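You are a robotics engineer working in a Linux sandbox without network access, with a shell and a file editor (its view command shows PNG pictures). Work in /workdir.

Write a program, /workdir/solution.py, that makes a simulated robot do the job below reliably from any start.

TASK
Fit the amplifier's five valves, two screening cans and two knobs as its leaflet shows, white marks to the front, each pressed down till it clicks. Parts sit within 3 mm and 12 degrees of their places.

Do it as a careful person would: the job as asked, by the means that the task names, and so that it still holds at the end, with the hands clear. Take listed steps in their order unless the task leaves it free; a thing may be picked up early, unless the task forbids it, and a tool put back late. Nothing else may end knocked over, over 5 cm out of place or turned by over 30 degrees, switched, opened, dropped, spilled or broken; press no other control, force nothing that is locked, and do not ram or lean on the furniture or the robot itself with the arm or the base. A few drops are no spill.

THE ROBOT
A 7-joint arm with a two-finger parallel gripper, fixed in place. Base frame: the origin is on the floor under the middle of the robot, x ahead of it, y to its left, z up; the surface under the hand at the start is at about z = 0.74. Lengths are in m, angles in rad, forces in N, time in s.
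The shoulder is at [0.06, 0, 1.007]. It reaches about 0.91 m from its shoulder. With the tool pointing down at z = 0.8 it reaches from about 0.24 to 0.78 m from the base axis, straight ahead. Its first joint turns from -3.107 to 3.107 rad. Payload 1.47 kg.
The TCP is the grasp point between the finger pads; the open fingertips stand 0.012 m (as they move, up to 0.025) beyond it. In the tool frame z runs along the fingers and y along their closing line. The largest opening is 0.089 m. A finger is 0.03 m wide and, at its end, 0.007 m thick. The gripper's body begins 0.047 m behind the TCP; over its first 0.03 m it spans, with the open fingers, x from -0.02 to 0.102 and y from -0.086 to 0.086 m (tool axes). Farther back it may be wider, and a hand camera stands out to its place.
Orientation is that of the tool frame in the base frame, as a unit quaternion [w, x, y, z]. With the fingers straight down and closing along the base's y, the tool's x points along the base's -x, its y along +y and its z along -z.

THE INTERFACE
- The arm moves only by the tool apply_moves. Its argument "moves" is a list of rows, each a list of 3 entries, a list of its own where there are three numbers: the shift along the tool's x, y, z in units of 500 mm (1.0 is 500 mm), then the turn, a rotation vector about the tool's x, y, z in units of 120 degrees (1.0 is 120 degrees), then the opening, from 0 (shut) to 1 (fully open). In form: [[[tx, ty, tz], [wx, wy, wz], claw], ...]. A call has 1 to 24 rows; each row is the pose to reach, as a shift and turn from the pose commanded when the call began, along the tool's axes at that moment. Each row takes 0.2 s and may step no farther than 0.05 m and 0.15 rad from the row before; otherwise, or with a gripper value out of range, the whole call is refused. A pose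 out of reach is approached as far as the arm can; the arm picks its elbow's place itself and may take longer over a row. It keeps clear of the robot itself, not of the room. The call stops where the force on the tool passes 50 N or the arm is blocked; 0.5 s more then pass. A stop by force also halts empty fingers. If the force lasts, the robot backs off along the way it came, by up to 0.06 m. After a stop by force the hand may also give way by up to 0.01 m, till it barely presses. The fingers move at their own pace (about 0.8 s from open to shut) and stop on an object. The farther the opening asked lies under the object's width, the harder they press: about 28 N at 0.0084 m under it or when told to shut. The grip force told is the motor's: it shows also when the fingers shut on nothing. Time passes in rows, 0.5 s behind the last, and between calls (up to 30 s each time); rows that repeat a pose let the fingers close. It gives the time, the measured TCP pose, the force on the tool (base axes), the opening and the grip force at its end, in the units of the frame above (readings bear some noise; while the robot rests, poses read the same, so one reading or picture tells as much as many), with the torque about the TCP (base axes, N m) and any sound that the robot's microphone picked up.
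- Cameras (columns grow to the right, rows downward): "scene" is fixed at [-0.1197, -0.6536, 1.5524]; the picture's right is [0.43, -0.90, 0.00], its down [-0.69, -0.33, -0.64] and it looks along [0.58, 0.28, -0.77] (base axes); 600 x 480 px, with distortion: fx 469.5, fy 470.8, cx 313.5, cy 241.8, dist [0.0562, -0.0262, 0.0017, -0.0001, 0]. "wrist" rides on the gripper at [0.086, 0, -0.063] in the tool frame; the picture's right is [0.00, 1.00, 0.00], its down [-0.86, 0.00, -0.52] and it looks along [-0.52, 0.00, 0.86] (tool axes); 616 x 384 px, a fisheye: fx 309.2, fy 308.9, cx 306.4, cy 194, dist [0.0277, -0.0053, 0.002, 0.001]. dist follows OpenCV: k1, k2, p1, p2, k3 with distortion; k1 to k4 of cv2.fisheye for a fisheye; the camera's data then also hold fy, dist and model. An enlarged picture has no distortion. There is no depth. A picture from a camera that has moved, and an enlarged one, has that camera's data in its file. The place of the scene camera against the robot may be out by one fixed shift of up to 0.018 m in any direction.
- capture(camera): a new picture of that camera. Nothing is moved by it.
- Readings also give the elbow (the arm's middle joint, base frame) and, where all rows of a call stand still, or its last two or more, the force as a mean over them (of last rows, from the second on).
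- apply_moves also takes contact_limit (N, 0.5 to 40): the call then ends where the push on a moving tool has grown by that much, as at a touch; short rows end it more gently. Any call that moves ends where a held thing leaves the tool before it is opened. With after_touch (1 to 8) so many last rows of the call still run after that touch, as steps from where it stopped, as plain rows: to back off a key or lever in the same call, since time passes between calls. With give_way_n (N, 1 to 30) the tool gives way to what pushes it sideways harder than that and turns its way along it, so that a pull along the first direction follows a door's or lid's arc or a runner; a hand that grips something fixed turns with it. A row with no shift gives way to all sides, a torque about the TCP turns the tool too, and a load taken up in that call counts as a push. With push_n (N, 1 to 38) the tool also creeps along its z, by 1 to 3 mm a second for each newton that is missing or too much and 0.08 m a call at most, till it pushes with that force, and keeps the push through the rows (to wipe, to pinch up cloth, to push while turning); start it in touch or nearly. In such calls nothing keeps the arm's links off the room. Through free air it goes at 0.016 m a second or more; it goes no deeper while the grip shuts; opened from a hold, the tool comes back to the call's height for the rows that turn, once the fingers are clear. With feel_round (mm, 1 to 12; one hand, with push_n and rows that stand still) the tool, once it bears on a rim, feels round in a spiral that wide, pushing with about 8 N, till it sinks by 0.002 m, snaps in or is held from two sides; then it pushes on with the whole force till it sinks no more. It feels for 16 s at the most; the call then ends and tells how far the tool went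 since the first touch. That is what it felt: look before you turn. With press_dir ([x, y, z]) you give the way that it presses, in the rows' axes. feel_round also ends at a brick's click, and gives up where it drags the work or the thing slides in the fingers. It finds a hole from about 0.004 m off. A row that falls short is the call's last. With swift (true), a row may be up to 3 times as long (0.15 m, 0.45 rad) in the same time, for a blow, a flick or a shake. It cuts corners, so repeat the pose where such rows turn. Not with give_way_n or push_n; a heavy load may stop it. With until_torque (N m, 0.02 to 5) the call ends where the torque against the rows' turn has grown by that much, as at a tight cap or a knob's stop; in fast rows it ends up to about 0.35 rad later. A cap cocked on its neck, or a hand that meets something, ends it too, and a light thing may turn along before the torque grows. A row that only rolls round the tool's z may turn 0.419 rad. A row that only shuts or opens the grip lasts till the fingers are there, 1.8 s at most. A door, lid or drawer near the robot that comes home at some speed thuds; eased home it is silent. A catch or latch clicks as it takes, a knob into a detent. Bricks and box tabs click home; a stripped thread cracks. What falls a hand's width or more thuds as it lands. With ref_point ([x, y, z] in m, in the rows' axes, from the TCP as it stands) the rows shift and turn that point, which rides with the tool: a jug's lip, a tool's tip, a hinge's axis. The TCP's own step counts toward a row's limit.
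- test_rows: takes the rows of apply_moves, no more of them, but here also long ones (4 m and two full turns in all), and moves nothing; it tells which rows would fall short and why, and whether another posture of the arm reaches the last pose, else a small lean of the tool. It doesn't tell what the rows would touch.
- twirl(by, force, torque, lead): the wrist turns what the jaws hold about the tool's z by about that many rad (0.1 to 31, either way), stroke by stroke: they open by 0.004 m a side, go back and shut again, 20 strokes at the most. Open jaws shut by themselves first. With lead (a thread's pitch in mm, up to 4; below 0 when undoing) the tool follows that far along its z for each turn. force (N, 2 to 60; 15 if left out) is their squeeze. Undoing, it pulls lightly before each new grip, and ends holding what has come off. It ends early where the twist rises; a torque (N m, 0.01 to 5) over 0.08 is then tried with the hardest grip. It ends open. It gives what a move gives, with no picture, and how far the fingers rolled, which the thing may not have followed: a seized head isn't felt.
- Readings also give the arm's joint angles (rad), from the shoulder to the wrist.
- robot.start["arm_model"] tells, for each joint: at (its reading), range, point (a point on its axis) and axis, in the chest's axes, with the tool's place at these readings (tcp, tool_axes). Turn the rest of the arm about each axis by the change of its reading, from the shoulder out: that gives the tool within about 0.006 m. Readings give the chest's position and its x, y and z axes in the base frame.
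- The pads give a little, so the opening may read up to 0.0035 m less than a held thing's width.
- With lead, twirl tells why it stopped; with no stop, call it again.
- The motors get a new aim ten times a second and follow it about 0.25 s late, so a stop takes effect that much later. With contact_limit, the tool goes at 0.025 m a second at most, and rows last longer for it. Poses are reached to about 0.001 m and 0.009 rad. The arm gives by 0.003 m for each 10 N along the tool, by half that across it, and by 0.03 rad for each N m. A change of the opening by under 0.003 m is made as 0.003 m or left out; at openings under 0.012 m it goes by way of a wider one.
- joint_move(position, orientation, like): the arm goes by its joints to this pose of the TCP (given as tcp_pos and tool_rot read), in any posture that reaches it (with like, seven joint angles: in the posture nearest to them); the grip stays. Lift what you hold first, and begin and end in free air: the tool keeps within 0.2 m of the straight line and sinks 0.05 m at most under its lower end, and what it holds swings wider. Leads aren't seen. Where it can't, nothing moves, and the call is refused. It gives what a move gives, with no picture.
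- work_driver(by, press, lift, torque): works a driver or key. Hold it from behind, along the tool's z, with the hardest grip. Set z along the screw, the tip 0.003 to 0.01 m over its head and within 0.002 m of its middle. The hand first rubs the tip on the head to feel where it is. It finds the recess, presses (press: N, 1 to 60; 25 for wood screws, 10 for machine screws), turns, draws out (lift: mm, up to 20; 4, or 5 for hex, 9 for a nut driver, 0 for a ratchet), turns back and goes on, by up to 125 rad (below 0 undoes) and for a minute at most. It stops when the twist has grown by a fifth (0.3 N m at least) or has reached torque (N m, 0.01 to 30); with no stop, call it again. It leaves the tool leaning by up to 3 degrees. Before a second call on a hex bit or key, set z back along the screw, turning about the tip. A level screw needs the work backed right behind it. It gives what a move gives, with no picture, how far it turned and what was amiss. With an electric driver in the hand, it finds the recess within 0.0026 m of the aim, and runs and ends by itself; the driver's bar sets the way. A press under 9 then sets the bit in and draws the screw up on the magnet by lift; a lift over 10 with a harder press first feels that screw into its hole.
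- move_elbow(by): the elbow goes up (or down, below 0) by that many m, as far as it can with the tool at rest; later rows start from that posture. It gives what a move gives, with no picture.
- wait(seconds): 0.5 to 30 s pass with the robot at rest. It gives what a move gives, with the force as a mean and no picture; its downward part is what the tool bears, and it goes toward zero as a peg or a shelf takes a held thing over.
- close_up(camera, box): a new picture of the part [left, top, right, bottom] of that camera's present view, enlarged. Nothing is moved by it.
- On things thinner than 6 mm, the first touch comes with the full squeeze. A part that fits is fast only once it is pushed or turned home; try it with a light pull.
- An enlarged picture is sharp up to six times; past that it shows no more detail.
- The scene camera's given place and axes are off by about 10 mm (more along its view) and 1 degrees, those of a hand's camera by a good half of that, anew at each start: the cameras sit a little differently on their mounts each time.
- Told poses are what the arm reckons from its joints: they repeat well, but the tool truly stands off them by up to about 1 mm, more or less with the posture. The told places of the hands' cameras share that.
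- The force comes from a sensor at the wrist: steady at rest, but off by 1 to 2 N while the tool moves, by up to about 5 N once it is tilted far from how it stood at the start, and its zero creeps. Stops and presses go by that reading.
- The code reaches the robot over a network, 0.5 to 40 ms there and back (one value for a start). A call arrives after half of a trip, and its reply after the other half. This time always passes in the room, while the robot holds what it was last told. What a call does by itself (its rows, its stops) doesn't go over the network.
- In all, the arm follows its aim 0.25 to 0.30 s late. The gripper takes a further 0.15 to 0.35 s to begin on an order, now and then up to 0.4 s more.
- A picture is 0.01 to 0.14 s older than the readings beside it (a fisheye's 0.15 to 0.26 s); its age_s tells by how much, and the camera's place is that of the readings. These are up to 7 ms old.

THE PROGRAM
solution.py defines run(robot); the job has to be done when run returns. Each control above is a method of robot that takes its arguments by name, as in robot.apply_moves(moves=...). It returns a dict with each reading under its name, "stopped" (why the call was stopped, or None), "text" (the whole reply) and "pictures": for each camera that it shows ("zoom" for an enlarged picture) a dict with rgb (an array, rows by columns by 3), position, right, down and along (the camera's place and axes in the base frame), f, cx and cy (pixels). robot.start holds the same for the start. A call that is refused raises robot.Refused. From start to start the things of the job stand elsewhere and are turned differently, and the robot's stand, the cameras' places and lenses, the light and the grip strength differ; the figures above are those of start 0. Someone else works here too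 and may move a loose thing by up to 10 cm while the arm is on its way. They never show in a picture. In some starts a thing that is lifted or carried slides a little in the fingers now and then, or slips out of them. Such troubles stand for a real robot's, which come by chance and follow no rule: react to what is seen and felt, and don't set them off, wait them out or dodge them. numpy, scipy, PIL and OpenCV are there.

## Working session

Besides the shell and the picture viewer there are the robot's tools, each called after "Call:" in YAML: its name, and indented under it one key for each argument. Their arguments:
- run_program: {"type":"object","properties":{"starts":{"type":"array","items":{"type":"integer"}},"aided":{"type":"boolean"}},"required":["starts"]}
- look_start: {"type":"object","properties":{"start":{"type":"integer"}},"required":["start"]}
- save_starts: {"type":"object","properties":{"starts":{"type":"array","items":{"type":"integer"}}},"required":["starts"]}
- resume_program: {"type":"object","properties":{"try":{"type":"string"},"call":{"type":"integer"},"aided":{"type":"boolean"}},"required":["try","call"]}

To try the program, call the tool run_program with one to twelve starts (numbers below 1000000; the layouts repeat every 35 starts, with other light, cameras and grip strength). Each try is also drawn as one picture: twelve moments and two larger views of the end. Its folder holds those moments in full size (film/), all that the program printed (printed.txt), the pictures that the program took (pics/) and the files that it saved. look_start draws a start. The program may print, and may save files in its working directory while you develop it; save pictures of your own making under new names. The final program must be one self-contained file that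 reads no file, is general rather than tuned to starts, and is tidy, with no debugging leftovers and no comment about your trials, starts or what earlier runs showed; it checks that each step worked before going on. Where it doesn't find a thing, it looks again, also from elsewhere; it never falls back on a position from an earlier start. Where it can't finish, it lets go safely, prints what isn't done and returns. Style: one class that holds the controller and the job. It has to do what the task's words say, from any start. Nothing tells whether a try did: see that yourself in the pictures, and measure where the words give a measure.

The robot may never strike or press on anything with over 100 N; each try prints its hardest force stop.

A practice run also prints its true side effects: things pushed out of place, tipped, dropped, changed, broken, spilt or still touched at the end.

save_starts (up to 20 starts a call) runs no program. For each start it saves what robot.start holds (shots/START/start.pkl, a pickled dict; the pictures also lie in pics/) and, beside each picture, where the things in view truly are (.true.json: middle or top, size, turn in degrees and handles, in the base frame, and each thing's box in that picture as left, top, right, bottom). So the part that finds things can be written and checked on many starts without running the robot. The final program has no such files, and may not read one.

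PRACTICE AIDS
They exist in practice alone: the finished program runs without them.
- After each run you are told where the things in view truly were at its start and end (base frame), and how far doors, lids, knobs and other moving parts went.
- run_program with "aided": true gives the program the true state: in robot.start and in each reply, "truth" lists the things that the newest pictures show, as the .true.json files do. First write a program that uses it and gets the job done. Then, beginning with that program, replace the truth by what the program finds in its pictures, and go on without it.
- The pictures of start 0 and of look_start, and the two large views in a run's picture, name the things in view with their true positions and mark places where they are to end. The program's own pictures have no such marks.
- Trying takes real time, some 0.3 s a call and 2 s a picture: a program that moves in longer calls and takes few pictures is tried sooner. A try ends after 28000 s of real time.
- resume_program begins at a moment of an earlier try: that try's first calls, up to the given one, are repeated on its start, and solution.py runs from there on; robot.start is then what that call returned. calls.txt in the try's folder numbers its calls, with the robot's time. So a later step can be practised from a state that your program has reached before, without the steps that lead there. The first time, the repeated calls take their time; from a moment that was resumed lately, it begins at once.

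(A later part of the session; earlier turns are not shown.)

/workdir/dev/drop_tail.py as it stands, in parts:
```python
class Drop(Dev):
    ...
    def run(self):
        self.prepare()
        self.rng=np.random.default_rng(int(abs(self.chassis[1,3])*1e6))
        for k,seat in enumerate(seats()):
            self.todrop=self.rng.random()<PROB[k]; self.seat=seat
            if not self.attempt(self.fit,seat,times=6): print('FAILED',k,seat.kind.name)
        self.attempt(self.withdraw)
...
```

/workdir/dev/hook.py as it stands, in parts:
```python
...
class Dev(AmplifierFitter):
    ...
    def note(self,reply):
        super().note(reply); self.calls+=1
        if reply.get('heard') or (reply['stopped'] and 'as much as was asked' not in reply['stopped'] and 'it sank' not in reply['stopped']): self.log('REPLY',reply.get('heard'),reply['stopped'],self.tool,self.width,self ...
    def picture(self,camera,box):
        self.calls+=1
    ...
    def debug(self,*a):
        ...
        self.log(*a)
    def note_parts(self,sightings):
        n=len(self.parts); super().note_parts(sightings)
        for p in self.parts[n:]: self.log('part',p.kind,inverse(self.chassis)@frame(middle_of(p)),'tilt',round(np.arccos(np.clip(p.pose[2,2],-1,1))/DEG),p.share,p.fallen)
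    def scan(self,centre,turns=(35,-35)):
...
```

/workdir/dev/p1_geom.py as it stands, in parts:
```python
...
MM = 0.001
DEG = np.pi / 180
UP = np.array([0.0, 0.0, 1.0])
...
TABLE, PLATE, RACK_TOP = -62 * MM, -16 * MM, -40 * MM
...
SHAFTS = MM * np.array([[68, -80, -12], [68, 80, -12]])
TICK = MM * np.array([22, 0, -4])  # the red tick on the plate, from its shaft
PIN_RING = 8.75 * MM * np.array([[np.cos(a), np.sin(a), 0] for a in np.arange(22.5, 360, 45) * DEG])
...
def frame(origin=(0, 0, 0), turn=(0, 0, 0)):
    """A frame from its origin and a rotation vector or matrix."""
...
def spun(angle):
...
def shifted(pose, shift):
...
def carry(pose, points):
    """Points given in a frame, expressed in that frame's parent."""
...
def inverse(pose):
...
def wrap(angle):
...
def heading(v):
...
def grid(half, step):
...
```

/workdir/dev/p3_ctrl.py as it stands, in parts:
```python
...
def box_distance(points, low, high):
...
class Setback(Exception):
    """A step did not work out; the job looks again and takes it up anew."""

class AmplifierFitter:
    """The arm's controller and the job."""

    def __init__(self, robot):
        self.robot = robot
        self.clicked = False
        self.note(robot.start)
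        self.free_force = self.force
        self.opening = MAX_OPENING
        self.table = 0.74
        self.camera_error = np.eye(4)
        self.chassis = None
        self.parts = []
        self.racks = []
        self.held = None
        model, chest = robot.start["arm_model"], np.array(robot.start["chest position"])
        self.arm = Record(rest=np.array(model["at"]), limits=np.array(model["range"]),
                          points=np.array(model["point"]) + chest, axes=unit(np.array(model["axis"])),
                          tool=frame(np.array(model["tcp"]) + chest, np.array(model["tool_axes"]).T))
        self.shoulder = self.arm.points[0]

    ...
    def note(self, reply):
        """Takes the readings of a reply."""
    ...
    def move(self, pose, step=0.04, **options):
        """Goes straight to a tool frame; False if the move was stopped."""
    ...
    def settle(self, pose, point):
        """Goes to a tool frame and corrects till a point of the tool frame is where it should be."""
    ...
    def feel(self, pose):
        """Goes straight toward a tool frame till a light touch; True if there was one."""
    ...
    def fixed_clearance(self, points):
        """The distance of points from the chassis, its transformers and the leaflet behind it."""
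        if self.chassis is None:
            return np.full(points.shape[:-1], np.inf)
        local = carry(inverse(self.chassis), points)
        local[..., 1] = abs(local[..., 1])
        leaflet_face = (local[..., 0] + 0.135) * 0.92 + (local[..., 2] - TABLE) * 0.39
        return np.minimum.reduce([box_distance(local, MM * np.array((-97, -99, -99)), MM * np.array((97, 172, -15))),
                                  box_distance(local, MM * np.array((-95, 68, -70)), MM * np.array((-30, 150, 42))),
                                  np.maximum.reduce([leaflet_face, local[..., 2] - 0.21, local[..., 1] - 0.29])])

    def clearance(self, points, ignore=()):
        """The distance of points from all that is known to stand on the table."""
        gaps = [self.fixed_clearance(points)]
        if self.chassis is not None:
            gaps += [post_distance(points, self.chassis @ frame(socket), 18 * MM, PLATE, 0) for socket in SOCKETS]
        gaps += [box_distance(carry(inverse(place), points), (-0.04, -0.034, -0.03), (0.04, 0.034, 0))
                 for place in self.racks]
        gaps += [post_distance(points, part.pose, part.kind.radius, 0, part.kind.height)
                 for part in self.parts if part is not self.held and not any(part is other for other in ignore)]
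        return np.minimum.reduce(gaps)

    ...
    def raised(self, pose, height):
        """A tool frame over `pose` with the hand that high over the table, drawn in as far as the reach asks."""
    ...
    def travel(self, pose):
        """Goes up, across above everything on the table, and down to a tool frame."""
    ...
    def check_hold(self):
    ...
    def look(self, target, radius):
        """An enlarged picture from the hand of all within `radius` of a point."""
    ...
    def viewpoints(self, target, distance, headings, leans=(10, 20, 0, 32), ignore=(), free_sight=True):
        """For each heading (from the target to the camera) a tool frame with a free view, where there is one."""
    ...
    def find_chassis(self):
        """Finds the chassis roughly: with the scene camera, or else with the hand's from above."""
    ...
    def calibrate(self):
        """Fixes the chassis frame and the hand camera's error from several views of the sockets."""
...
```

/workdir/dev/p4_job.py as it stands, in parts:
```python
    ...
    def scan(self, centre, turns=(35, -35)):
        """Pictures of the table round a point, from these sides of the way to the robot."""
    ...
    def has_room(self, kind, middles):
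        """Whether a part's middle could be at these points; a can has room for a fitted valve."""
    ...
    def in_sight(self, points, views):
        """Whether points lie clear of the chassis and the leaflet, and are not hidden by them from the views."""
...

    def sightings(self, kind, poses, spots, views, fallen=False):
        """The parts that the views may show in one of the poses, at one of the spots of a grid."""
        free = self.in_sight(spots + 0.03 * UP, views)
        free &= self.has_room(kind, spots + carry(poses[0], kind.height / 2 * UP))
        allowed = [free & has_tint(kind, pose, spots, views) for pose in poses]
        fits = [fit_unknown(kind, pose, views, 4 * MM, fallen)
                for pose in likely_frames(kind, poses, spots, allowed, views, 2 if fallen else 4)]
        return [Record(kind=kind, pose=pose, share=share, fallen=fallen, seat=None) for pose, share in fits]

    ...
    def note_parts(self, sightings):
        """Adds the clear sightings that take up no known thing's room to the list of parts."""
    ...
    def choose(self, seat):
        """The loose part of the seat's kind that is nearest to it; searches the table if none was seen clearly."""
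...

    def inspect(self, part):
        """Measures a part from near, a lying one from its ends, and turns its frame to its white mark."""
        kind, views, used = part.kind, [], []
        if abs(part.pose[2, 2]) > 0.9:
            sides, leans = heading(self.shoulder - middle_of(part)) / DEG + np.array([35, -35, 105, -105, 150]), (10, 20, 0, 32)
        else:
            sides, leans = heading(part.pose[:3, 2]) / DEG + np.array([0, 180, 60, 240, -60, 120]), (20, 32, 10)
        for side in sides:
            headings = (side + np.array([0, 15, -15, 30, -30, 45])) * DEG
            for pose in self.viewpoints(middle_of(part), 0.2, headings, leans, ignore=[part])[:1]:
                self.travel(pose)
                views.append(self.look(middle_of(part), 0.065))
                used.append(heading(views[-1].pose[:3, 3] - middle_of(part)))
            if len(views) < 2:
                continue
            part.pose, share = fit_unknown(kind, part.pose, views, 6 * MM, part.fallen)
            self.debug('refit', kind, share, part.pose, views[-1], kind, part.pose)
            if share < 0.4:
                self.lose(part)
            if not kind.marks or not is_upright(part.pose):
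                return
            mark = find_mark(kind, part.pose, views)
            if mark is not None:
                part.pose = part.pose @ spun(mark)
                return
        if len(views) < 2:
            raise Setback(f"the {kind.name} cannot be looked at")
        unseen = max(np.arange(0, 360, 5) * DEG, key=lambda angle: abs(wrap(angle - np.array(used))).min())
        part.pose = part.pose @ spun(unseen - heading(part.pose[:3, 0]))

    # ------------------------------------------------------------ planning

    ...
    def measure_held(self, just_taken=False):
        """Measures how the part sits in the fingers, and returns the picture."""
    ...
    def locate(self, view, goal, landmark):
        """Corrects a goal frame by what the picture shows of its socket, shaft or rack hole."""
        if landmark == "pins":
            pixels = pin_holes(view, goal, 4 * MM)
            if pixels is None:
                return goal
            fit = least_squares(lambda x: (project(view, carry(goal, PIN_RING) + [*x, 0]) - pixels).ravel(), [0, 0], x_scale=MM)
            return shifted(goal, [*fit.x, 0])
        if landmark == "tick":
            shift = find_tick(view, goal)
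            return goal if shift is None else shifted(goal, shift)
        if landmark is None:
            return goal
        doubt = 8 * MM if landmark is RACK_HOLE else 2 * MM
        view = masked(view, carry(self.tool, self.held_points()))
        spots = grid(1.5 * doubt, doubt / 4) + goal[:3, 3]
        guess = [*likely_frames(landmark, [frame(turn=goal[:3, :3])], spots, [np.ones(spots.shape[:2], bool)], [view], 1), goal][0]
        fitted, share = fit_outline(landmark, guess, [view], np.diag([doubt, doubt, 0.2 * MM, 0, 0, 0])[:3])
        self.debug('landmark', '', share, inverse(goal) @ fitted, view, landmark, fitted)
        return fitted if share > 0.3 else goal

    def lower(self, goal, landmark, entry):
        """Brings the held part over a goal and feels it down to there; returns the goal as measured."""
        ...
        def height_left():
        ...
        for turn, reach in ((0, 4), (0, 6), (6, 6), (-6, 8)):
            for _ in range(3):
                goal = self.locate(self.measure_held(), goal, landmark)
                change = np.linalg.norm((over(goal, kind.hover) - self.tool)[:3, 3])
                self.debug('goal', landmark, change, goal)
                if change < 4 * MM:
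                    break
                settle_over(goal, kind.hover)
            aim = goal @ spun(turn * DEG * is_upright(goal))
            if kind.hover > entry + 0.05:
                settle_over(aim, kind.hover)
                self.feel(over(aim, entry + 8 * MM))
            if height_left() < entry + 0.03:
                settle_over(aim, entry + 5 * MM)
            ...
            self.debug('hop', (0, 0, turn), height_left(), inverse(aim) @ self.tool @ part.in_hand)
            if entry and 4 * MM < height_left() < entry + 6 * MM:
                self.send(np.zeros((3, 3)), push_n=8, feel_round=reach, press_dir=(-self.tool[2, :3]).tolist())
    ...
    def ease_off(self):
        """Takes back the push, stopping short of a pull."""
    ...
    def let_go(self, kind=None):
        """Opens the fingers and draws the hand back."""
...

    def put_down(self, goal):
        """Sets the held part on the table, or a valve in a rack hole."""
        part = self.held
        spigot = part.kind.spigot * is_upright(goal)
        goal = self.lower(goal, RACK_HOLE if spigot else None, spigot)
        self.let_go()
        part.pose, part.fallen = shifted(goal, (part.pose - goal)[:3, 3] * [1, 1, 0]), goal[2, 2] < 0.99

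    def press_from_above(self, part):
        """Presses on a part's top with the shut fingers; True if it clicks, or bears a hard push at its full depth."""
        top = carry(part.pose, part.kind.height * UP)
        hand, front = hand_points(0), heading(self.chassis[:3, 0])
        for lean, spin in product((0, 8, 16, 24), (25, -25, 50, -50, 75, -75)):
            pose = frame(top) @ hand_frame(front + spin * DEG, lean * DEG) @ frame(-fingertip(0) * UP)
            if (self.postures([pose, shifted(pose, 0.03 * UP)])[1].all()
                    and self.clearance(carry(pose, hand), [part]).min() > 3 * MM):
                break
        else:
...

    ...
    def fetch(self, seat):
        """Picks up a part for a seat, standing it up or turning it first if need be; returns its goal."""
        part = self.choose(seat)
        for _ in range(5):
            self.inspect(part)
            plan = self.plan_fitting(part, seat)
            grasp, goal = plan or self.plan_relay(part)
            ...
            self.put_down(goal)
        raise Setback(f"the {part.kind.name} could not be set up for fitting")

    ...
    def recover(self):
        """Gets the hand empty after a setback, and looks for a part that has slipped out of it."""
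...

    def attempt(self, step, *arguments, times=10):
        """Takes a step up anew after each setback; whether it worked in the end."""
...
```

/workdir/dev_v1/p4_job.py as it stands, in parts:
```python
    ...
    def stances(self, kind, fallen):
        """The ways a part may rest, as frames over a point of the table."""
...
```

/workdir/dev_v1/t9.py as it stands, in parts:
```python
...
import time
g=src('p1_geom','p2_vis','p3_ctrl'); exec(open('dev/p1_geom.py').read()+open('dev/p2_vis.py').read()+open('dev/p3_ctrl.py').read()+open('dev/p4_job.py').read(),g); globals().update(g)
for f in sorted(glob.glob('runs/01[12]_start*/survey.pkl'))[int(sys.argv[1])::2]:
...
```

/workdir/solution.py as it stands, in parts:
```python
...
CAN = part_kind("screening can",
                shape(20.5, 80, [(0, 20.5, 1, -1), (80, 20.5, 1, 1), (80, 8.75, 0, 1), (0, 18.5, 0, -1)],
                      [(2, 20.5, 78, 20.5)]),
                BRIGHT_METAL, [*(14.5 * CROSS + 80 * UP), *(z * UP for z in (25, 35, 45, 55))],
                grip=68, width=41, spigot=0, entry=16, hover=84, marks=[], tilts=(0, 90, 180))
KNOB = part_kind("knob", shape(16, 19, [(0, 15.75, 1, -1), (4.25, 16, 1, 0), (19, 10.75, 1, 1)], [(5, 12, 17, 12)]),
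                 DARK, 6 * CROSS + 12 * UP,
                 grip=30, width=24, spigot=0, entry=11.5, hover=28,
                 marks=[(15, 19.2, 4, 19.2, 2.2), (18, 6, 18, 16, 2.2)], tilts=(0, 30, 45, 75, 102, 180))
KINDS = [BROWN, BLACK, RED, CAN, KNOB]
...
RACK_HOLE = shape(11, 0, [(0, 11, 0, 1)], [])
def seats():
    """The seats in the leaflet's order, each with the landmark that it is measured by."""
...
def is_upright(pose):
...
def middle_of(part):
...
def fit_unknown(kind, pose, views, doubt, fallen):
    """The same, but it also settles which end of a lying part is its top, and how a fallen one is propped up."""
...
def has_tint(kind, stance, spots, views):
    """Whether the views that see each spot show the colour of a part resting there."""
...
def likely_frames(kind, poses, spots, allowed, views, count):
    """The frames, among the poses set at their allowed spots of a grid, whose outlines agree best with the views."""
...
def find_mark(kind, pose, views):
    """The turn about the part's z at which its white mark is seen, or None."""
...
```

```bash
cd /workdir; python - <<'EOF'
s=open('dev/p4_job.py').read()
old=s[s.index("    def sightings(self"):s.index("    def inspect(self")]
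s=s.replace(old,'''    def sightings(self, kind, tilt, spots, views, fallen=False, where=True):
        """The parts that the views may show resting at a tilt on one of the spots of a grid."""
        poses = stances(kind, tilt)
        free = where & self.in_sight(spots + 0.03 * UP, views)
        free &= self.has_room(kind, spots + carry(poses[0], kind.height / 2 * UP))
        if not views or not free.any():
            return []
        allowed = np.zeros((len(poses), *free.shape), bool)
        allowed[:, free] = [has_tint(kind, pose, spots[free], views) for pose in poses]
        fits = [fit_unknown(kind, pose, views, 4 * MM, fallen)
                for pose in likely_frames(kind, poses, spots, allowed, views, 2 if fallen else 4)]
        return [Record(kind=kind, pose=pose, share=share, fallen=fallen, seat=None) for pose, share in fits]

    def laid_out(self, kind, centre, views):
        """Sightings of parts as they are laid out: valves in their racks, the others on the table."""
        spots = grid(0.25, 3 * MM) + [*centre[:2], self.table + (RACK_TOP - TABLE if kind.spigot else 0)]
        return [part for tilt in ((0, 90) if kind is CAN else (0,)) for part in self.sightings(kind, tilt, spots, views)]

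    def fallen(self, kind, centre, views):
        """Sightings of parts in any attitude, also on or against a rack or the chassis."""
        spots = grid(0.25, 4 * MM) + [*centre[:2], self.table]
        for rack in self.racks:
            spots[box_distance(carry(inverse(rack), spots), *RACK_BOX) < 0, 2] = rack[2, 3]
        spots[box_distance(carry(inverse(self.chassis), spots), *CHASSIS_BOX) < 0, 2] = self.chassis[2, 3] + PLATE
        uneven = cv2.dilate(np.uint8(spots[..., 2] > self.table), np.ones((19, 19))) > 0
        steady, propped = ((0, 102, 180), ()) if kind is KNOB else ((0, 90), (22, 65, 115))
        return [part for tilt, rise in product(steady + propped, MM * np.array([0, 8, 16, 24]))
                for part in self.sightings(kind, tilt, spots + rise * UP, views, fallen=True,
                                           where=uneven | (tilt in steady and rise == 0))]

    def is_missing(self, kind):
        return sum(part.kind is kind for part in self.parts) < sum(seat.kind is kind for seat in self.seats)

    def take_up(self, sightings, sure, doubts):
        """Lists the missing parts among the sightings; up to `doubts` that are not `sure` get a near look first."""
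        for part in sorted(sightings, key=lambda part: -part.share):
            if part.share < 0.3 or not self.is_missing(part.kind) or not self.has_room(part.kind, middle_of(part)):
                continue
            self.parts.append(part)
            if part.share < sure and not (doubts and self.inspect(part)):
                doubts = max(doubts - 1, 0)
                self.forget(part)
            elif part.kind.spigot and not part.fallen:
                self.racks.append(frame(part.pose[:3, 3], self.chassis[:3, :3]))

    def forget(self, part):
        self.parts = [other for other in self.parts if other is not part]

    def survey(self):
        """Finds all parts, looking first on both sides of the chassis."""
        sightings = []
        for side in (1, -1):
            centre = carry(self.chassis, [0.04, 0.29 * side, TABLE + 0.02])
            views = self.scan(centre)
            sightings += [part for kind in KINDS for part in self.laid_out(kind, centre, views)]
        self.take_up(sightings, sure=0.55, doubts=4)
        for kind in KINDS:
            self.search(kind)

    def seek(self, kind, near, turns=(35, -35)):
        """Looks round a point for a missing part."""
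        centre = np.array([*near[:2], self.table + 0.02])
        views = self.scan(centre, turns)
        self.take_up(self.laid_out(kind, centre, views), sure=1, doubts=1)
        if self.is_missing(kind):
            self.take_up(self.fallen(kind, centre, views), sure=1, doubts=2)

    def search(self, kind):
        """Looks over the table, from changing sides, for as long as a part of this kind is missing."""
        places = [(0.04, 0.29), (0.04, -0.29), (0.12, 0), (0.24, 0.3), (0.24, -0.3), (0, 0.5), (0, -0.5)]
        for turns, place in product([(55, -15), (15, -55)], places):
            if self.is_missing(kind):
                self.seek(kind, carry(self.chassis, [*place, 0]), turns)
        if self.is_missing(kind):
            raise Impasse(f"a {kind.name} is nowhere to be seen")

    def lose(self, part):
        """Drops a part that is not where it was from the list, and looks for it round there."""
        self.forget(part)
        self.seek(part.kind, middle_of(part))
        raise Setback(f"the {part.kind.name} was not where it had been")

''')
old=s[s.index("    def inspect(self"):s.index("    # ------------------------------------------------------------ planning")]
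s=s.replace(old,'''    def inspect(self, part):
        """Measures a part from near, a lying one from its ends, and finds its white mark; False if it is not there."""
        kind, middle, views = part.kind, middle_of(part), []
        if abs(part.pose[2, 2]) > 0.9:
            first, turns, leans = heading(self.shoulder - middle), (35, -35, 105, -105, 150), (10, 20, 0, 32)
        else:
            first, turns, leans = heading(part.pose[:3, 2]), (0, 180, 60, 240, -60, 120), (20, 32, 10)
        for turn in turns:
            headings = first + (turn + np.array([0, 15, -15, 30, -30, 45])) * DEG
            poses = self.viewpoints(middle, 0.2, headings, leans, ignore=[part])
            if poses:
                self.travel(poses[0])
                views.append(self.look(middle, 0.065))
            if not poses or len(views) < 2:
                continue
            pose, part.share = fit_unknown(kind, part.pose, views, 6 * MM, part.fallen)
            self.debug('refit', kind, part.share, pose, views[-1], kind, pose)
            if part.share < 0.43:
                return False
            mark = find_mark(kind, pose, views) if kind.marks and is_upright(pose) else 0
            part.pose = pose @ spun(mark or 0)
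            if mark is not None:
                return True
        if len(views) < 2:
            return False
        seen_from = np.array([heading(view.pose[:3, 3] - middle) for view in views])
        unseen = max(np.arange(0, 360, 5) * DEG, key=lambda angle: abs(wrap(angle - seen_from)).min())
        part.pose = part.pose @ spun(unseen - heading(part.pose[:3, 0]))
        return True

''')
s=s.replace('''        part = self.choose(seat)
        for _ in range(5):
            self.inspect(part)
''','''        self.search(seat.kind)
        part = min((part for part in self.parts if part.kind is seat.kind and not part.seat),
                   key=lambda part: np.linalg.norm(middle_of(part) - carry(self.chassis, seat.place)))
        for _ in range(4):
            if not self.inspect(part):
                self.lose(part)
''')
s=s.replace("            if kind.hover > entry + 0.05:\n","            if kind.hover > entry + 0.03:\n")
s=s.replace("            if entry and 4 * MM < height_left() < entry + 6 * MM:","            if 4 * MM < height_left() < entry + 6 * MM:")
s=s.replace("            aim = goal @ spun(turn * DEG * is_upright(goal))\n","            aim = goal @ spun(turn * DEG)\n")
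s=s.replace("        if landmark is None:\n            return goal\n","")
old=s[s.index("    def put_down(self"):s.index("    def press_from_above(")]
s=s.replace(old,'''    def put_down(self, goal):
        """Stands the held valve in a rack hole, or sets the held part down where it first touches."""
        part = self.held
        if part.kind.spigot and is_upright(goal):
            goal = self.lower(goal, RACK_HOLE, part.kind.spigot)
        else:
            self.travel(shifted(goal, 0.03 * UP) @ inverse(part.in_hand))
            self.measure_held()
            self.settle(shifted(goal, 0.015 * UP) @ inverse(part.in_hand), [0, 0, 0])
            self.feel(shifted(goal, -0.02 * UP) @ inverse(part.in_hand))
            self.ease_off()
            self.check_hold()
        self.let_go()
        part.pose, part.fallen = shifted(goal, (part.pose - goal)[:3, 3] * [1, 1, 0]), goal[2, 2] < 0.99

''')
old=s[s.index("    def attempt(self"):]
s=s.replace(old,'''    def attempt(self, step, *arguments, times=8):
        """Takes a step up anew after each setback; whether it worked in the end."""
        for _ in range(times):
            try:
                self.recover()
                step(*arguments)
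                return True
            except (Setback, self.robot.Refused) as trouble:
                print(f"Setback: {trouble}.")
                if isinstance(trouble, Impasse):
                    break
        return False

    def prepare(self):
        self.parts, self.racks = [], []
        self.find_chassis()
        self.calibrate()
        self.survey()

    def withdraw(self):
        self.move(self.raised(self.tool, 0.2)[0])

    def run(self):
        waiting = list(self.seats)
        if self.attempt(self.prepare, times=3):
            while waiting and self.attempt(self.fit, waiting[0]):
                waiting.pop(0)
        self.attempt(self.withdraw, times=3)
        print("Not fitted: " + ", ".join(seat.kind.name for seat in waiting) if waiting else "All parts are fitted.")
''')
s=s.replace('''        raise Setback(f"the {part.kind.name} could not be set up for fitting")''','''        raise Impasse(f"the {part.kind.name} could not be set up for fitting")''')
open('dev/p4_job.py','w').write(s)

s=open('dev/p3_ctrl.py').read()
s=s.replace('''

class AmplifierFitter:''','''

class Impasse(Setback):
    """A setback that another attempt would not mend."""


class AmplifierFitter:''')
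s=s.replace("        self.parts = []\n","        self.seats = seats()\n        self.parts = []\n")
s=s.replace('''        return np.minimum.reduce([box_distance(local, MM * np.array((-97, -99, -99)), MM * np.array((97, 172, -15))),
                                  box_distance(local, MM * np.array((-95, 68, -70)), MM * np.array((-30, 150, 42))),
''','''        return np.minimum.reduce([box_distance(local, *CHASSIS_BOX), box_distance(local, *TRANSFORMER_BOX),
''')
s=s.replace('''        gaps += [box_distance(carry(inverse(place), points), (-0.04, -0.034, -0.03), (0.04, 0.034, 0))
                 for place in self.racks]
''','''        gaps += [box_distance(carry(inverse(rack), points), *RACK_BOX) for rack in self.racks]
''')
open('dev/p3_ctrl.py','w').write(s)
s=open('dev/p1_geom.py').read()
s=s.replace("TICK = MM","CHASSIS_BOX = MM * np.array([[-97, -172, -99], [97, 172, -15]])\nTRANSFORMER_BOX = MM * np.array([[-95, 68, -70], [-30, 150, 42]])  # and its mirror image\nRACK_BOX = MM * np.array([[-40, -34, -30], [40, 34, 0]])  # the piece of a rack round one hole, from its mouth\nTICK = MM")
open('dev/p1_geom.py','w').write(s)

s=open('dev/hook.py').read()
s=s.replace("def note_parts(self,sightings):\n        n=len(self.parts); super().note_parts(sightings)","def take_up(self,sightings,sure,doubts):\n        n=len(self.parts); super().take_up(sightings,sure,doubts)")
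s=s.replace("        super().note(reply); self.calls+=1\n","        super().note(reply); self.calls+=1\n        if self.calls>1400 or time.process_time()>900: raise SystemExit('dev cap')\n")
s=s.replace("inverse(self.chassis)@frame(middle_of(p)),","(carry(inverse(self.chassis),middle_of(p))*1e3).round(),")
open('dev/hook.py','w').write(s)
s=open('dev/drop_tail.py').read()
s=s.replace("enumerate(seats())","enumerate(self.seats)")
open('dev/drop_tail.py','w').write(s)
EOF
sh dev/build.sh; python -m pyflakes solution.py 2>&1 | head
```

```text
python3.13: No module named pyflakes
```

Call:
run_program:
  starts: [14,17,18,19,20,22,23,24]

```text
start 14: the program ran to its end; ended at 939 s after 640 calls; force stops 0; side effects: none; picture: runs/028_start14/film.png
truly, at the start (base frame, m): brown based valve middle [0.684, 0.172, 0.798], turned -72.0 degrees; black based valve middle [0.609, 0.175, 0.796], turned -42.0 degrees; black based valve middle [0.6, -0.311, 0.796], turned -147.0 degrees; red valve middle [0.525, -0.302, 0.784], turned -62.0 degrees; red valve middle [0.534, 0.178, 0.784], turned -127.0 degrees; screening can middle [0.657, 0.269, 0.78], turned -81.0 degrees; screening can middle [0.656, -0.423, 0.76], turned 119.0 degrees; pointer knob middle [0.461, 0.26, 0.749], turned 47.0 degrees; pointer knob middle [0.426, -0.285, 0.749], turned 1.0 degrees; long valve rack middle [0.609, 0.175, 0.751], turned -92.0 degrees
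truly, at the end (base frame, m): brown based valve middle [0.656, -0.07, 0.838], turned -90.0 degrees; black based valve middle [0.588, -0.03, 0.836], turned -90.0 degrees; black based valve middle [0.588, -0.11, 0.836], turned -90.0 degrees; red valve middle [0.588, -0.19, 0.824], turned -89.0 degrees; red valve middle [0.588, 0.05, 0.824], turned -90.0 degrees; screening can middle [0.588, 0.05, 0.826], turned 130.0 degrees; screening can middle [0.588, -0.19, 0.826], turned 41.0 degrees; pointer knob middle [0.531, 0.01, 0.799], turned -93.0 degrees; pointer knob middle [0.531, -0.15, 0.799], turned -89.0 degrees; amplifier chassis middle [0.6, -0.07, 0.792], turned -90.0 degrees; short valve rack middle [0.562, -0.307, 0.751], turned -97.0 degrees; amplifier leaflet middle [0.895, -0.179, 0.873], turned -88.0 degrees; long valve rack middle [0.609, 0.175, 0.751], turned -92.0 degrees
Setback: the screening can slipped out of the fingers.
All parts are fitted.

start 17: the program ran to its end; ended at 778 s after 561 calls; force stops 0; side effects: none; picture: runs/028_start17/film.png
truly, at the start (base frame, m): brown based valve middle [0.66, 0.07, 0.798], turned -70.0 degrees; black based valve middle [0.585, 0.07, 0.796], turned -40.0 degrees; black based valve middle [0.6, -0.402, 0.796], turned -145.0 degrees; red valve middle [0.525, -0.396, 0.784], turned -60.0 degrees; red valve middle [0.51, 0.07, 0.784], turned -125.0 degrees; screening can middle [0.637, 0.152, 0.76], turned 157.0 degrees; screening can middle [0.603, -0.539, 0.78], turned -69.0 degrees; pointer knob middle [0.395, 0.067, 0.749], turned -140.0 degrees; pointer knob middle [0.457, -0.514, 0.749], turned 128.0 degrees; short valve rack middle [0.562, -0.399, 0.751], turned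 -95.0 degrees; amplifier chassis middle [0.6, -0.17, 0.792], turned -90.0 degrees
truly, at the end (base frame, m): brown based valve middle [0.656, -0.17, 0.838], turned -90.0 degrees; black based valve middle [0.588, -0.13, 0.836], turned -90.0 degrees; black based valve middle [0.588, -0.21, 0.836], turned -90.0 degrees; red valve middle [0.588, -0.29, 0.824], turned -90.0 degrees; red valve middle [0.588, -0.05, 0.824], turned -90.0 degrees; screening can middle [0.588, -0.05, 0.826], turned 30.0 degrees; screening can middle [0.588, -0.29, 0.826], turned 147.0 degrees; pointer knob middle [0.531, -0.09, 0.799], turned -94.0 degrees; pointer knob middle [0.531, -0.25, 0.799], turned -90.0 degrees; amplifier chassis middle [0.6, -0.17, 0.792], turned -90.0 degrees; short valve rack middle [0.562, -0.399, 0.751], turned -95.0 degrees; amplifier leaflet middle [0.836, -0.167, 0.873], turned -94.0 degrees; long valve rack middle [0.585, 0.07, 0.751], turned -90.0 degrees
Setback: the screening can was not where it had been.
All parts are fitted.

start 18: the program ran to its end; ended at 751 s after 545 calls; force stops 0; side effects: none; picture: runs/028_start18/film.png
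truly, at the start (base frame, m): brown based valve middle [0.713, 0.208, 0.798], turned -75.0 degrees; black based valve middle [0.638, 0.215, 0.796], turned -45.0 degrees; black based valve middle [0.663, -0.251, 0.796], turned -130.0 degrees; red valve middle [0.589, -0.264, 0.784], turned -45.0 degrees; red valve middle [0.564, 0.222, 0.784], turned -130.0 degrees; screening can middle [0.618, 0.309, 0.78], turned -110.0 degrees; screening can middle [0.661, -0.402, 0.76], turned -37.0 degrees; pointer knob middle [0.424, 0.32, 0.749], turned -123.0 degrees; pointer knob middle [0.496, -0.273, 0.749], turned -97.0 degrees; amplifier chassis middle [0.6, -0.02, 0.792], turned -90.0 degrees; short valve rack middle [0.626, -0.257, 0.751], turned -80.0 degrees; long valve rack middle [0.638, 0.215, 0.751], turned -95.0 degrees; amplifier leaflet middle [0.897, -0.013, 0.873], turned -91.0 degrees
truly, at the end (base frame, m): brown based valve middle [0.656, -0.02, 0.838], turned -89.0 degrees; black based valve middle [0.588, 0.02, 0.836], turned -89.0 degrees; black based valve middle [0.588, -0.06, 0.836], turned -89.0 degrees; red valve middle [0.588, -0.14, 0.824], turned -89.0 degrees; screening can middle [0.588, 0.1, 0.826], turned 107.0 degrees; screening can middle [0.588, -0.14, 0.826], turned 39.0 degrees; pointer knob middle [0.531, 0.06, 0.799], turned -86.0 degrees; pointer knob middle [0.531, -0.1, 0.799], turned -92.0 degrees; amplifier chassis middle [0.6, -0.02, 0.792], turned -90.0 degrees; short valve rack middle [0.626, -0.257, 0.751], turned -80.0 degrees; amplifier leaflet middle [0.897, -0.013, 0.873], turned -91.0 degrees; long valve rack middle [0.638, 0.215, 0.751], turned -95.0 degrees
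All parts are fitted.

start 19: the program ran to its end; ended at 605 s after 475 calls; force stops 0; side effects: none; picture: runs/028_start19/film.png
truly, at the start (base frame, m): brown based valve middle [0.623, 0.167, 0.798], turned -67.0 degrees; black based valve middle [0.548, 0.163, 0.796], turned -37.0 degrees; black based valve middle [0.617, -0.297, 0.796], turned -138.0 degrees; red valve middle [0.542, -0.3, 0.784], turned -53.0 degrees; red valve middle [0.474, 0.158, 0.784], turned -122.0 degrees; screening can middle [0.555, 0.259, 0.78], turned -77.0 degrees; screening can middle [0.642, -0.399, 0.78], turned -83.0 degrees; pointer knob middle [0.483, 0.309, 0.749], turned -160.0 degrees; pointer knob middle [0.574, -0.394, 0.749], turned -18.0 degrees; amplifier chassis middle [0.55, -0.07, 0.792], turned -90.0 degrees; long valve rack middle [0.548, 0.163, 0.751], turned -87.0 degrees
truly, at the end (base frame, m): brown based valve middle [0.606, -0.07, 0.838], turned -91.0 degrees; black based valve middle [0.538, -0.03, 0.836], turned -90.0 degrees; black based valve middle [0.538, -0.11, 0.836], turned -89.0 degrees; red valve middle [0.538, -0.19, 0.824], turned -92.0 degrees; screening can middle [0.538, 0.05, 0.826], turned 132.0 degrees; screening can middle [0.538, -0.19, 0.826], turned 131.0 degrees; pointer knob middle [0.481, 0.01, 0.799], turned -90.0 degrees; pointer knob middle [0.481, -0.15, 0.799], turned -90.0 degrees; amplifier chassis middle [0.55, -0.07, 0.792], turned -90.0 degrees; short valve rack middle [0.58, -0.299, 0.751], turned -88.0 degrees; long valve rack middle [0.548, 0.163, 0.751], turned -87.0 degrees; amplifier leaflet middle [0.862, 0.032, 0.873], turned -89.0 degrees
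All parts are fitted.

start 20: the program ran to its end; ended at 1026 s after 687 calls; force stops 0; side effects: none; picture: runs/028_start20/film.png
truly, at the start (base frame, m): brown based valve middle [0.582, 0.174, 0.798], turned -70.0 degrees; black based valve middle [0.507, 0.174, 0.796], turned -40.0 degrees; black based valve middle [0.541, -0.299, 0.796], turned -143.0 degrees; red valve middle [0.467, -0.295, 0.784], turned -58.0 degrees; red valve middle [0.432, 0.174, 0.784], turned -125.0 degrees; screening can middle [0.538, 0.284, 0.78], turned -94.0 degrees; screening can middle [0.613, -0.427, 0.76], turned 145.0 degrees; pointer knob middle [0.34, 0.153, 0.749], turned -129.0 degrees; pointer knob middle [0.359, -0.366, 0.749], turned -143.0 degrees; amplifier chassis middle [0.55, -0.07, 0.792], turned -90.0 degrees; long valve rack middle [0.507, 0.174, 0.751], turned -90.0 degrees; short valve rack middle [0.504, -0.297, 0.751], turned -93.0 degrees
truly, at the end (base frame, m): brown based valve middle [0.606, -0.07, 0.838], turned -90.0 degrees; black based valve middle [0.538, -0.03, 0.836], turned -90.0 degrees; black based valve middle [0.538, -0.11, 0.836], turned -89.0 degrees; red valve middle [0.538, -0.19, 0.824], turned -90.0 degrees; screening can middle [0.538, 0.05, 0.826], turned 33.0 degrees; screening can middle [0.538, -0.19, 0.826], turned -10.0 degrees; pointer knob middle [0.37, -0.222, 0.749], turned 49.0 degrees; pointer knob middle [0.359, -0.366, 0.749], turned -143.0 degrees; short valve rack middle [0.504, -0.297, 0.751], turned -93.0 degrees; amplifier chassis middle [0.55, -0.07, 0.792], turned -90.0 degrees; amplifier leaflet middle [0.799, -0.147, 0.873], turned -90.0 degrees
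Setback: the screening can was not where it had been.
Setback: the knob slipped out of the fingers.
Setback: the knob could not be set up for fitting.
Not fitted: knob, knob

start 22: the program ran to its end; ended at 720 s after 519 calls; force stops 0; side effects: none; picture: runs/028_start22/film.png
truly, at the start (base frame, m): brown based valve middle [0.65, 0.125, 0.798], turned -63.0 degrees; black based valve middle [0.575, 0.116, 0.796], turned -33.0 degrees; black based valve middle [0.617, -0.36, 0.796], turned -145.0 degrees; red valve middle [0.543, -0.353, 0.784], turned -60.0 degrees; red valve middle [0.501, 0.108, 0.784], turned -118.0 degrees; screening can middle [0.619, 0.204, 0.78], turned -76.0 degrees; screening can middle [0.629, -0.504, 0.76], turned -66.0 degrees; pointer knob middle [0.399, 0.155, 0.749], turned -82.0 degrees; pointer knob middle [0.474, -0.483, 0.749], turned -154.0 degrees; amplifier chassis middle [0.6, -0.12, 0.792], turned -90.0 degrees; long valve rack middle [0.575, 0.116, 0.751], turned -83.0 degrees; short valve rack middle [0.58, -0.356, 0.751], turned -95.0 degrees
truly, at the end (base frame, m): brown based valve middle [0.656, -0.12, 0.838], turned -90.0 degrees; black based valve middle [0.588, -0.08, 0.836], turned -90.0 degrees; black based valve middle [0.588, -0.16, 0.836], turned -90.0 degrees; red valve middle [0.588, -0.24, 0.824], turned -90.0 degrees; red valve middle [0.588, 0.0, 0.824], turned -90.0 degrees; screening can middle [0.588, 0.0, 0.826], turned 133.0 degrees; screening can middle [0.588, -0.24, 0.826], turned 17.0 degrees; pointer knob middle [0.531, -0.04, 0.799], turned -90.0 degrees; pointer knob middle [0.531, -0.2, 0.799], turned -90.0 degrees; amplifier chassis middle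 [0.6, -0.12, 0.792], turned -90.0 degrees; short valve rack middle [0.58, -0.356, 0.751], turned -95.0 degrees; long valve rack middle [0.575, 0.116, 0.751], turned -83.0 degrees; amplifier leaflet middle [0.916, -0.13, 0.873], turned -90.0 degrees
All parts are fitted.

start 23: the program ran to its end; ended at 625 s after 474 calls; force stops 0; side effects: none; picture: runs/028_start23/film.png
truly, at the start (base frame, m): brown based valve middle [0.745, 0.072, 0.798], turned -65.0 degrees; black based valve middle [0.67, 0.065, 0.796], turned -35.0 degrees; black based valve middle [0.551, -0.396, 0.796], turned -140.0 degrees; red valve middle [0.476, -0.396, 0.784], turned -55.0 degrees; red valve middle [0.595, 0.058, 0.784], turned -120.0 degrees; screening can middle [0.648, 0.199, 0.78], turned -122.0 degrees; screening can middle [0.708, -0.452, 0.78], turned -64.0 degrees; pointer knob middle [0.467, 0.035, 0.749], turned -153.0 degrees; pointer knob middle [0.576, -0.482, 0.749], turned -169.0 degrees; short valve rack middle [0.513, -0.396, 0.751], turned -90.0 degrees; amplifier chassis middle [0.65, -0.17, 0.792], turned -90.0 degrees
truly, at the end (base frame, m): brown based valve middle [0.706, -0.17, 0.838], turned -90.0 degrees; black based valve middle [0.638, -0.13, 0.836], turned -90.0 degrees; black based valve middle [0.638, -0.21, 0.836], turned -90.0 degrees; red valve middle [0.638, -0.29, 0.824], turned -89.0 degrees; red valve middle [0.638, -0.05, 0.824], turned -90.0 degrees; screening can middle [0.638, -0.05, 0.826], turned 87.0 degrees; screening can middle [0.638, -0.29, 0.826], turned 26.0 degrees; pointer knob middle [0.581, -0.09, 0.799], turned -90.0 degrees; pointer knob middle [0.581, -0.25, 0.799], turned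 -90.0 degrees; amplifier chassis middle [0.65, -0.17, 0.792], turned -90.0 degrees; short valve rack middle [0.513, -0.396, 0.751], turned -90.0 degrees; amplifier leaflet middle [0.904, -0.236, 0.873], turned -91.0 degrees; long valve rack middle [0.67, 0.065, 0.751], turned -85.0 degrees
All parts are fitted.

start 24: the program ran to its end; ended at 688 s after 502 calls; force stops 0; side effects: none; picture: runs/028_start24/film.png
truly, at the start (base frame, m): brown based valve middle [0.695, 0.069, 0.798], turned -71.0 degrees; black based valve middle [0.62, 0.07, 0.796], turned -41.0 degrees; black based valve middle [0.638, -0.394, 0.796], turned -139.0 degrees; red valve middle [0.563, -0.395, 0.784], turned -54.0 degrees; red valve middle [0.545, 0.071, 0.784], turned -126.0 degrees; screening can middle [0.584, 0.154, 0.78], turned -118.0 degrees; screening can middle [0.588, -0.532, 0.78], turned -106.0 degrees; pointer knob middle [0.456, 0.132, 0.749], turned -148.0 degrees; pointer knob middle [0.394, -0.403, 0.749], turned -43.0 degrees; amplifier chassis middle [0.6, -0.17, 0.792], turned -90.0 degrees; short valve rack middle [0.6, -0.395, 0.751], turned -89.0 degrees
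truly, at the end (base frame, m): brown based valve middle [0.656, -0.17, 0.838], turned -90.0 degrees; black based valve middle [0.588, -0.13, 0.836], turned -89.0 degrees; black based valve middle [0.588, -0.21, 0.836], turned -90.0 degrees; red valve middle [0.588, -0.29, 0.824], turned -90.0 degrees; screening can middle [0.588, -0.05, 0.826], turned 88.0 degrees; screening can middle [0.588, -0.29, 0.826], turned 133.0 degrees; pointer knob middle [0.531, -0.09, 0.799], turned -89.0 degrees; pointer knob middle [0.531, -0.25, 0.799], turned -90.0 degrees; amplifier chassis middle [0.6, -0.17, 0.792], turned -90.0 degrees; short valve rack middle [0.6, -0.395, 0.751], turned -89.0 degrees; amplifier leaflet middle [0.886, -0.148, 0.873], turned -96.0 degrees; long valve rack middle [0.62, 0.07, 0.751], turned -91.0 degrees
Setback: the knob was not where it had been.
All parts are fitted.
```

```bash
cd /workdir; python dev/lg.py runs/028* | sed -E 's/ snap F[0-9]+\/[0-9]+//g; s/@c[0-9]+//g'; awk '/FIT knob/{f=1} f' runs/028_start20/log.txt | grep -vE "goal|refit" | cut -c1-200 | head -30; grep -B4 -A3 "left the tool" runs/028_start14/log.txt | cut -c1-200
```

```text
028_start14 bro: P h0.8 | bla: P h1.0 | bla: P S(0.93 0 -0 -7 -0 -0 2 d16) h1.2 | red: P h1.2 | red: P h0.6 | scr: P h1.5 | scr: R R thud !!the screening can slipped out of the fingers!! | scr: R P h1.1 | kno: P h4.9 h-1.3 S(0.90 -1 -0 2 0 -0 -1 d68) | kno: P h0.7
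028_start17 bro: P h0.9 | bla: P S(0.95 -0 -0 -0 -0 0 -5 d12) h1.5 | bla: P S(0.95 0 0 -0 0 0 4 d17) h0.4 | red: P h1.1 | red: P h1.3 | scr: R P h1.6 | scr: P !!the screening can was not where it had been!! | scr: P h14.5 h-2.8 S(0.96 3 0 5 0 -1 -0 d48) | kno: P h0.9 | kno: P h0.1 F26/3
028_start18 bro: P h1.9 | bla: P h0.9 | bla: P h1.4 | red: P h0.8 | red: P h1.0 | scr: P h15.2 h0.3 S(0.94 3 0 2 0 -4 -0 d33) | scr: R R P h1.5 | kno: P h1.1 F30/5 | kno: P h0.5 F27/6
028_start19 bro: P h0.9 | bla: P S(0.95 4 2 -0 -1 4 -3 d11) h2.8 | bla: P G(0.93 -2 -1 0 0 -0 0 d16) h0.8 | red: P h1.1 | red: P h1.0 | scr: P S(0.98 2 0 1 -0 0 -0 d32) h1.7 | scr: P S(0.92 1 0 -5 -0 0 -0 d38) h1.3 | kno: P G(0.88 -0 2 0 0 -0 -1 d45) h2.1 | kno: P h0.6 F29/5
028_start20 bro: P h0.5 | bla: P h2.1 | bla: P S(0.97 -0 0 0 -0 0 7 d17) h2.0 | red: P S(0.95 0 -0 -2 0 2 -2 d22) h1.3 S(0.81 1 -0 -2 -4 -8 0 d23) S(0.95 -1 1 3 5 10 0 d24) h1.4 | red: P h1.3 | scr: P !!the screening can was not where it had been!! | scr: P h16.1 h1.6 | scr: R R P S(0.97 1 -1 -19 -1 -1 -0 d53) h16.3 h3.8 S(0.98 -2 2 -0 2 1 0 d57) | kno: R P thud !!the knob slipped out of the fingers!! | kno: R S(0.69 3 2 -0 -0 1 -0 d70) R R R !!the knob could not be set up for fitting!!
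028_start22 bro: P G(0.82 -2 -1 0 1 -1 2 d6) h0.2 | bla: P h1.2 | bla: P h1.1 | red: P h2.8 | red: P h0.9 | scr: P h16.1 h2.9 | scr: R P h16.1 h0.8 | kno: R P h0.6 | kno: P h0.2
028_start23 bro: P S(0.89 0 0 -0 0 -0 4 d6) h0.8 | bla: P h1.7 | bla: P h1.6 | red: P h1.1 | red: P h0.8 | scr: P h15.5 h1.3 S(0.93 2 -0 0 -0 -2 0 d33) | scr: P S(0.94 1 -2 -18 -2 -0 0 d37) h1.9 | kno: P h10.3 h3.2 | kno: P G(0.92 -2 0 0 0 0 -0 d49) h0.4
028_start24 bro: P G(0.83 -2 0 0 0 -1 -0 d5) h0.5 | bla: P h1.3 | bla: P h0.7 | red: P h1.2 | red: P h0.9 | scr: P h15.0 h1.2 | scr: P h1.2 | kno: P !!the knob was not where it had been!! | kno: P h4.6 h3.3 | kno: P h1.2 F28/4
698s c477 === FIT knob [ 68. -80. -12.]
716s c485 plan False [[-0.7  0.  32.3] [178.2  -0.   25.1]] [[ 370.7 -220.5  741.3] [  -0.    -0.  -179.4]]
735s c502 held True 0.8641 [[ 0.7 -0.5 -0.1] [ 0.  -0.6  0.3]] d60 0.0240
744s c506 held False 0.8552 [[-0.2 -0.1  0.1] [ 0. -0.  0.]] d61 0.0240
765s c522 plan True [[ 0.  0. 30.] [178.5 -23.5  -0. ]] [[480.2  10.7 791.3] [  -0.    -0.  -179.4]]
787s c536 held True 0.9038 [[ 0.3 -0.1 -0.1] [-0.1 -0.6 -0.1]] d64 0.0232
792s c538 REPLY thud the held thing left the tool; the commanded pose is now the measured one [[ 403.3 -182.   922.6] [  87.4 -157.1   -0.5]] 0.0000 [2.  0.  0.4]
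792s c538 SETBACK the knob slipped out of the fingers
803s c545 scan s65 2 51.5626
827s c552 part knob [172. 149. -52.] tilt 180 0.7747 True
827s c552 === FIT knob [ 68. -80. -12.]
843s c560 plan False [[ -1.1  -0.7 -11.3] [  -6.2   -1.9 -145.4]] [[366.9 129.5 760.3] [  76.2 -163.1   -0. ]]
866s c577 held True 0.7856 [[-0.5 -1.4  0. ] [ 0.1 -0.  -0. ]] d69 0.0324
871s c581 held False 0.6933 [[ 3.4  1.7 -0.5] [-0.4  1.2 -0. ]] d70 0.0324
896s c597 plan False [[ -1.1  -0.6 -11.3] [  -6.5   -1.6 -152.5]] [[ 370.7 -220.5  760.3] [  43.6 -174.6   -0. ]]
917s c614 held True 0.8761 [[-0.  -0.8 -0.1] [-0.3  0.6  0. ]] d73 0.0332
924s c618 held False 0.8683 [[-0.2  0.3  0.1] [-0. -0. -0.]] d74 0.0332
948s c634 plan False [[ -0.6  -1.2 -11.3] [  -5.    -3.1 -116.5]] [[366.9 129.5 760.3] [ 114.6 -138.8   -0. ]]
967s c647 held True 0.8290 [[-1.   0.4 -0. ] [-0.5  0.2  0. ]] d77 0.0312
972s c651 held False 0.7830 [[ 0.4 -0.4  0.2] [0.  0.1 0. ]] d78 0.0312
992s c663 plan False [[ -0.7  -1.1 -11.3] [  -5.3   -2.8 -123.5]] [[ 370.7 -220.5  760.3] [  86.  -158.1   -0. ]]
1010s c676 held True 0.8092 [[-0.5  0.2  0.1] [-0.4  0.2 -0. ]] d81 0.0316
1017s c680 held False 0.7822 [[ 0.1  0.1 -0.1] [ 0. -0.  0.]] d82 0.0316
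1025s c687 SETBACK the knob could not be set up for fitting
477s c363 refit screening can 0.8795 [[ 451.7 -147.4  761.6] [ 110.4   29.5 -110.5]] d39 0.0625
477s c363 plan False [[-11.1   0.   67.1] [  0.  135.1  -0. ]] [[420.2 130.4 741. ] [ -0.   -0.  -90.1]]
482s c367 refit screening can 0.8497 [[0.2 0.  1.1] [ 0.1  0.  -0. ]] d40 0.0625
497s c380 held True 0.8268 [[ 0.5 -0.1 -0.6] [-0.  -0.4  0. ]] d41 0.0405
499s c381 REPLY thud stopped in row 5: the held thing left the tool; the commanded pose is now the measured one [[ 391.6 -181.7  923. ] [-151.2  -40.7  -62.7]] 0.0288 [0.3 1.2 0.2]
502s c382 SETBACK the screening can slipped out of the fingers
516s c389 scan s42 2 25.1306
549s c395 refit screening can 0.2675 [[596.    0.1 854.5] [ 29.2 116.  -21.2]] d43 0.0889
```

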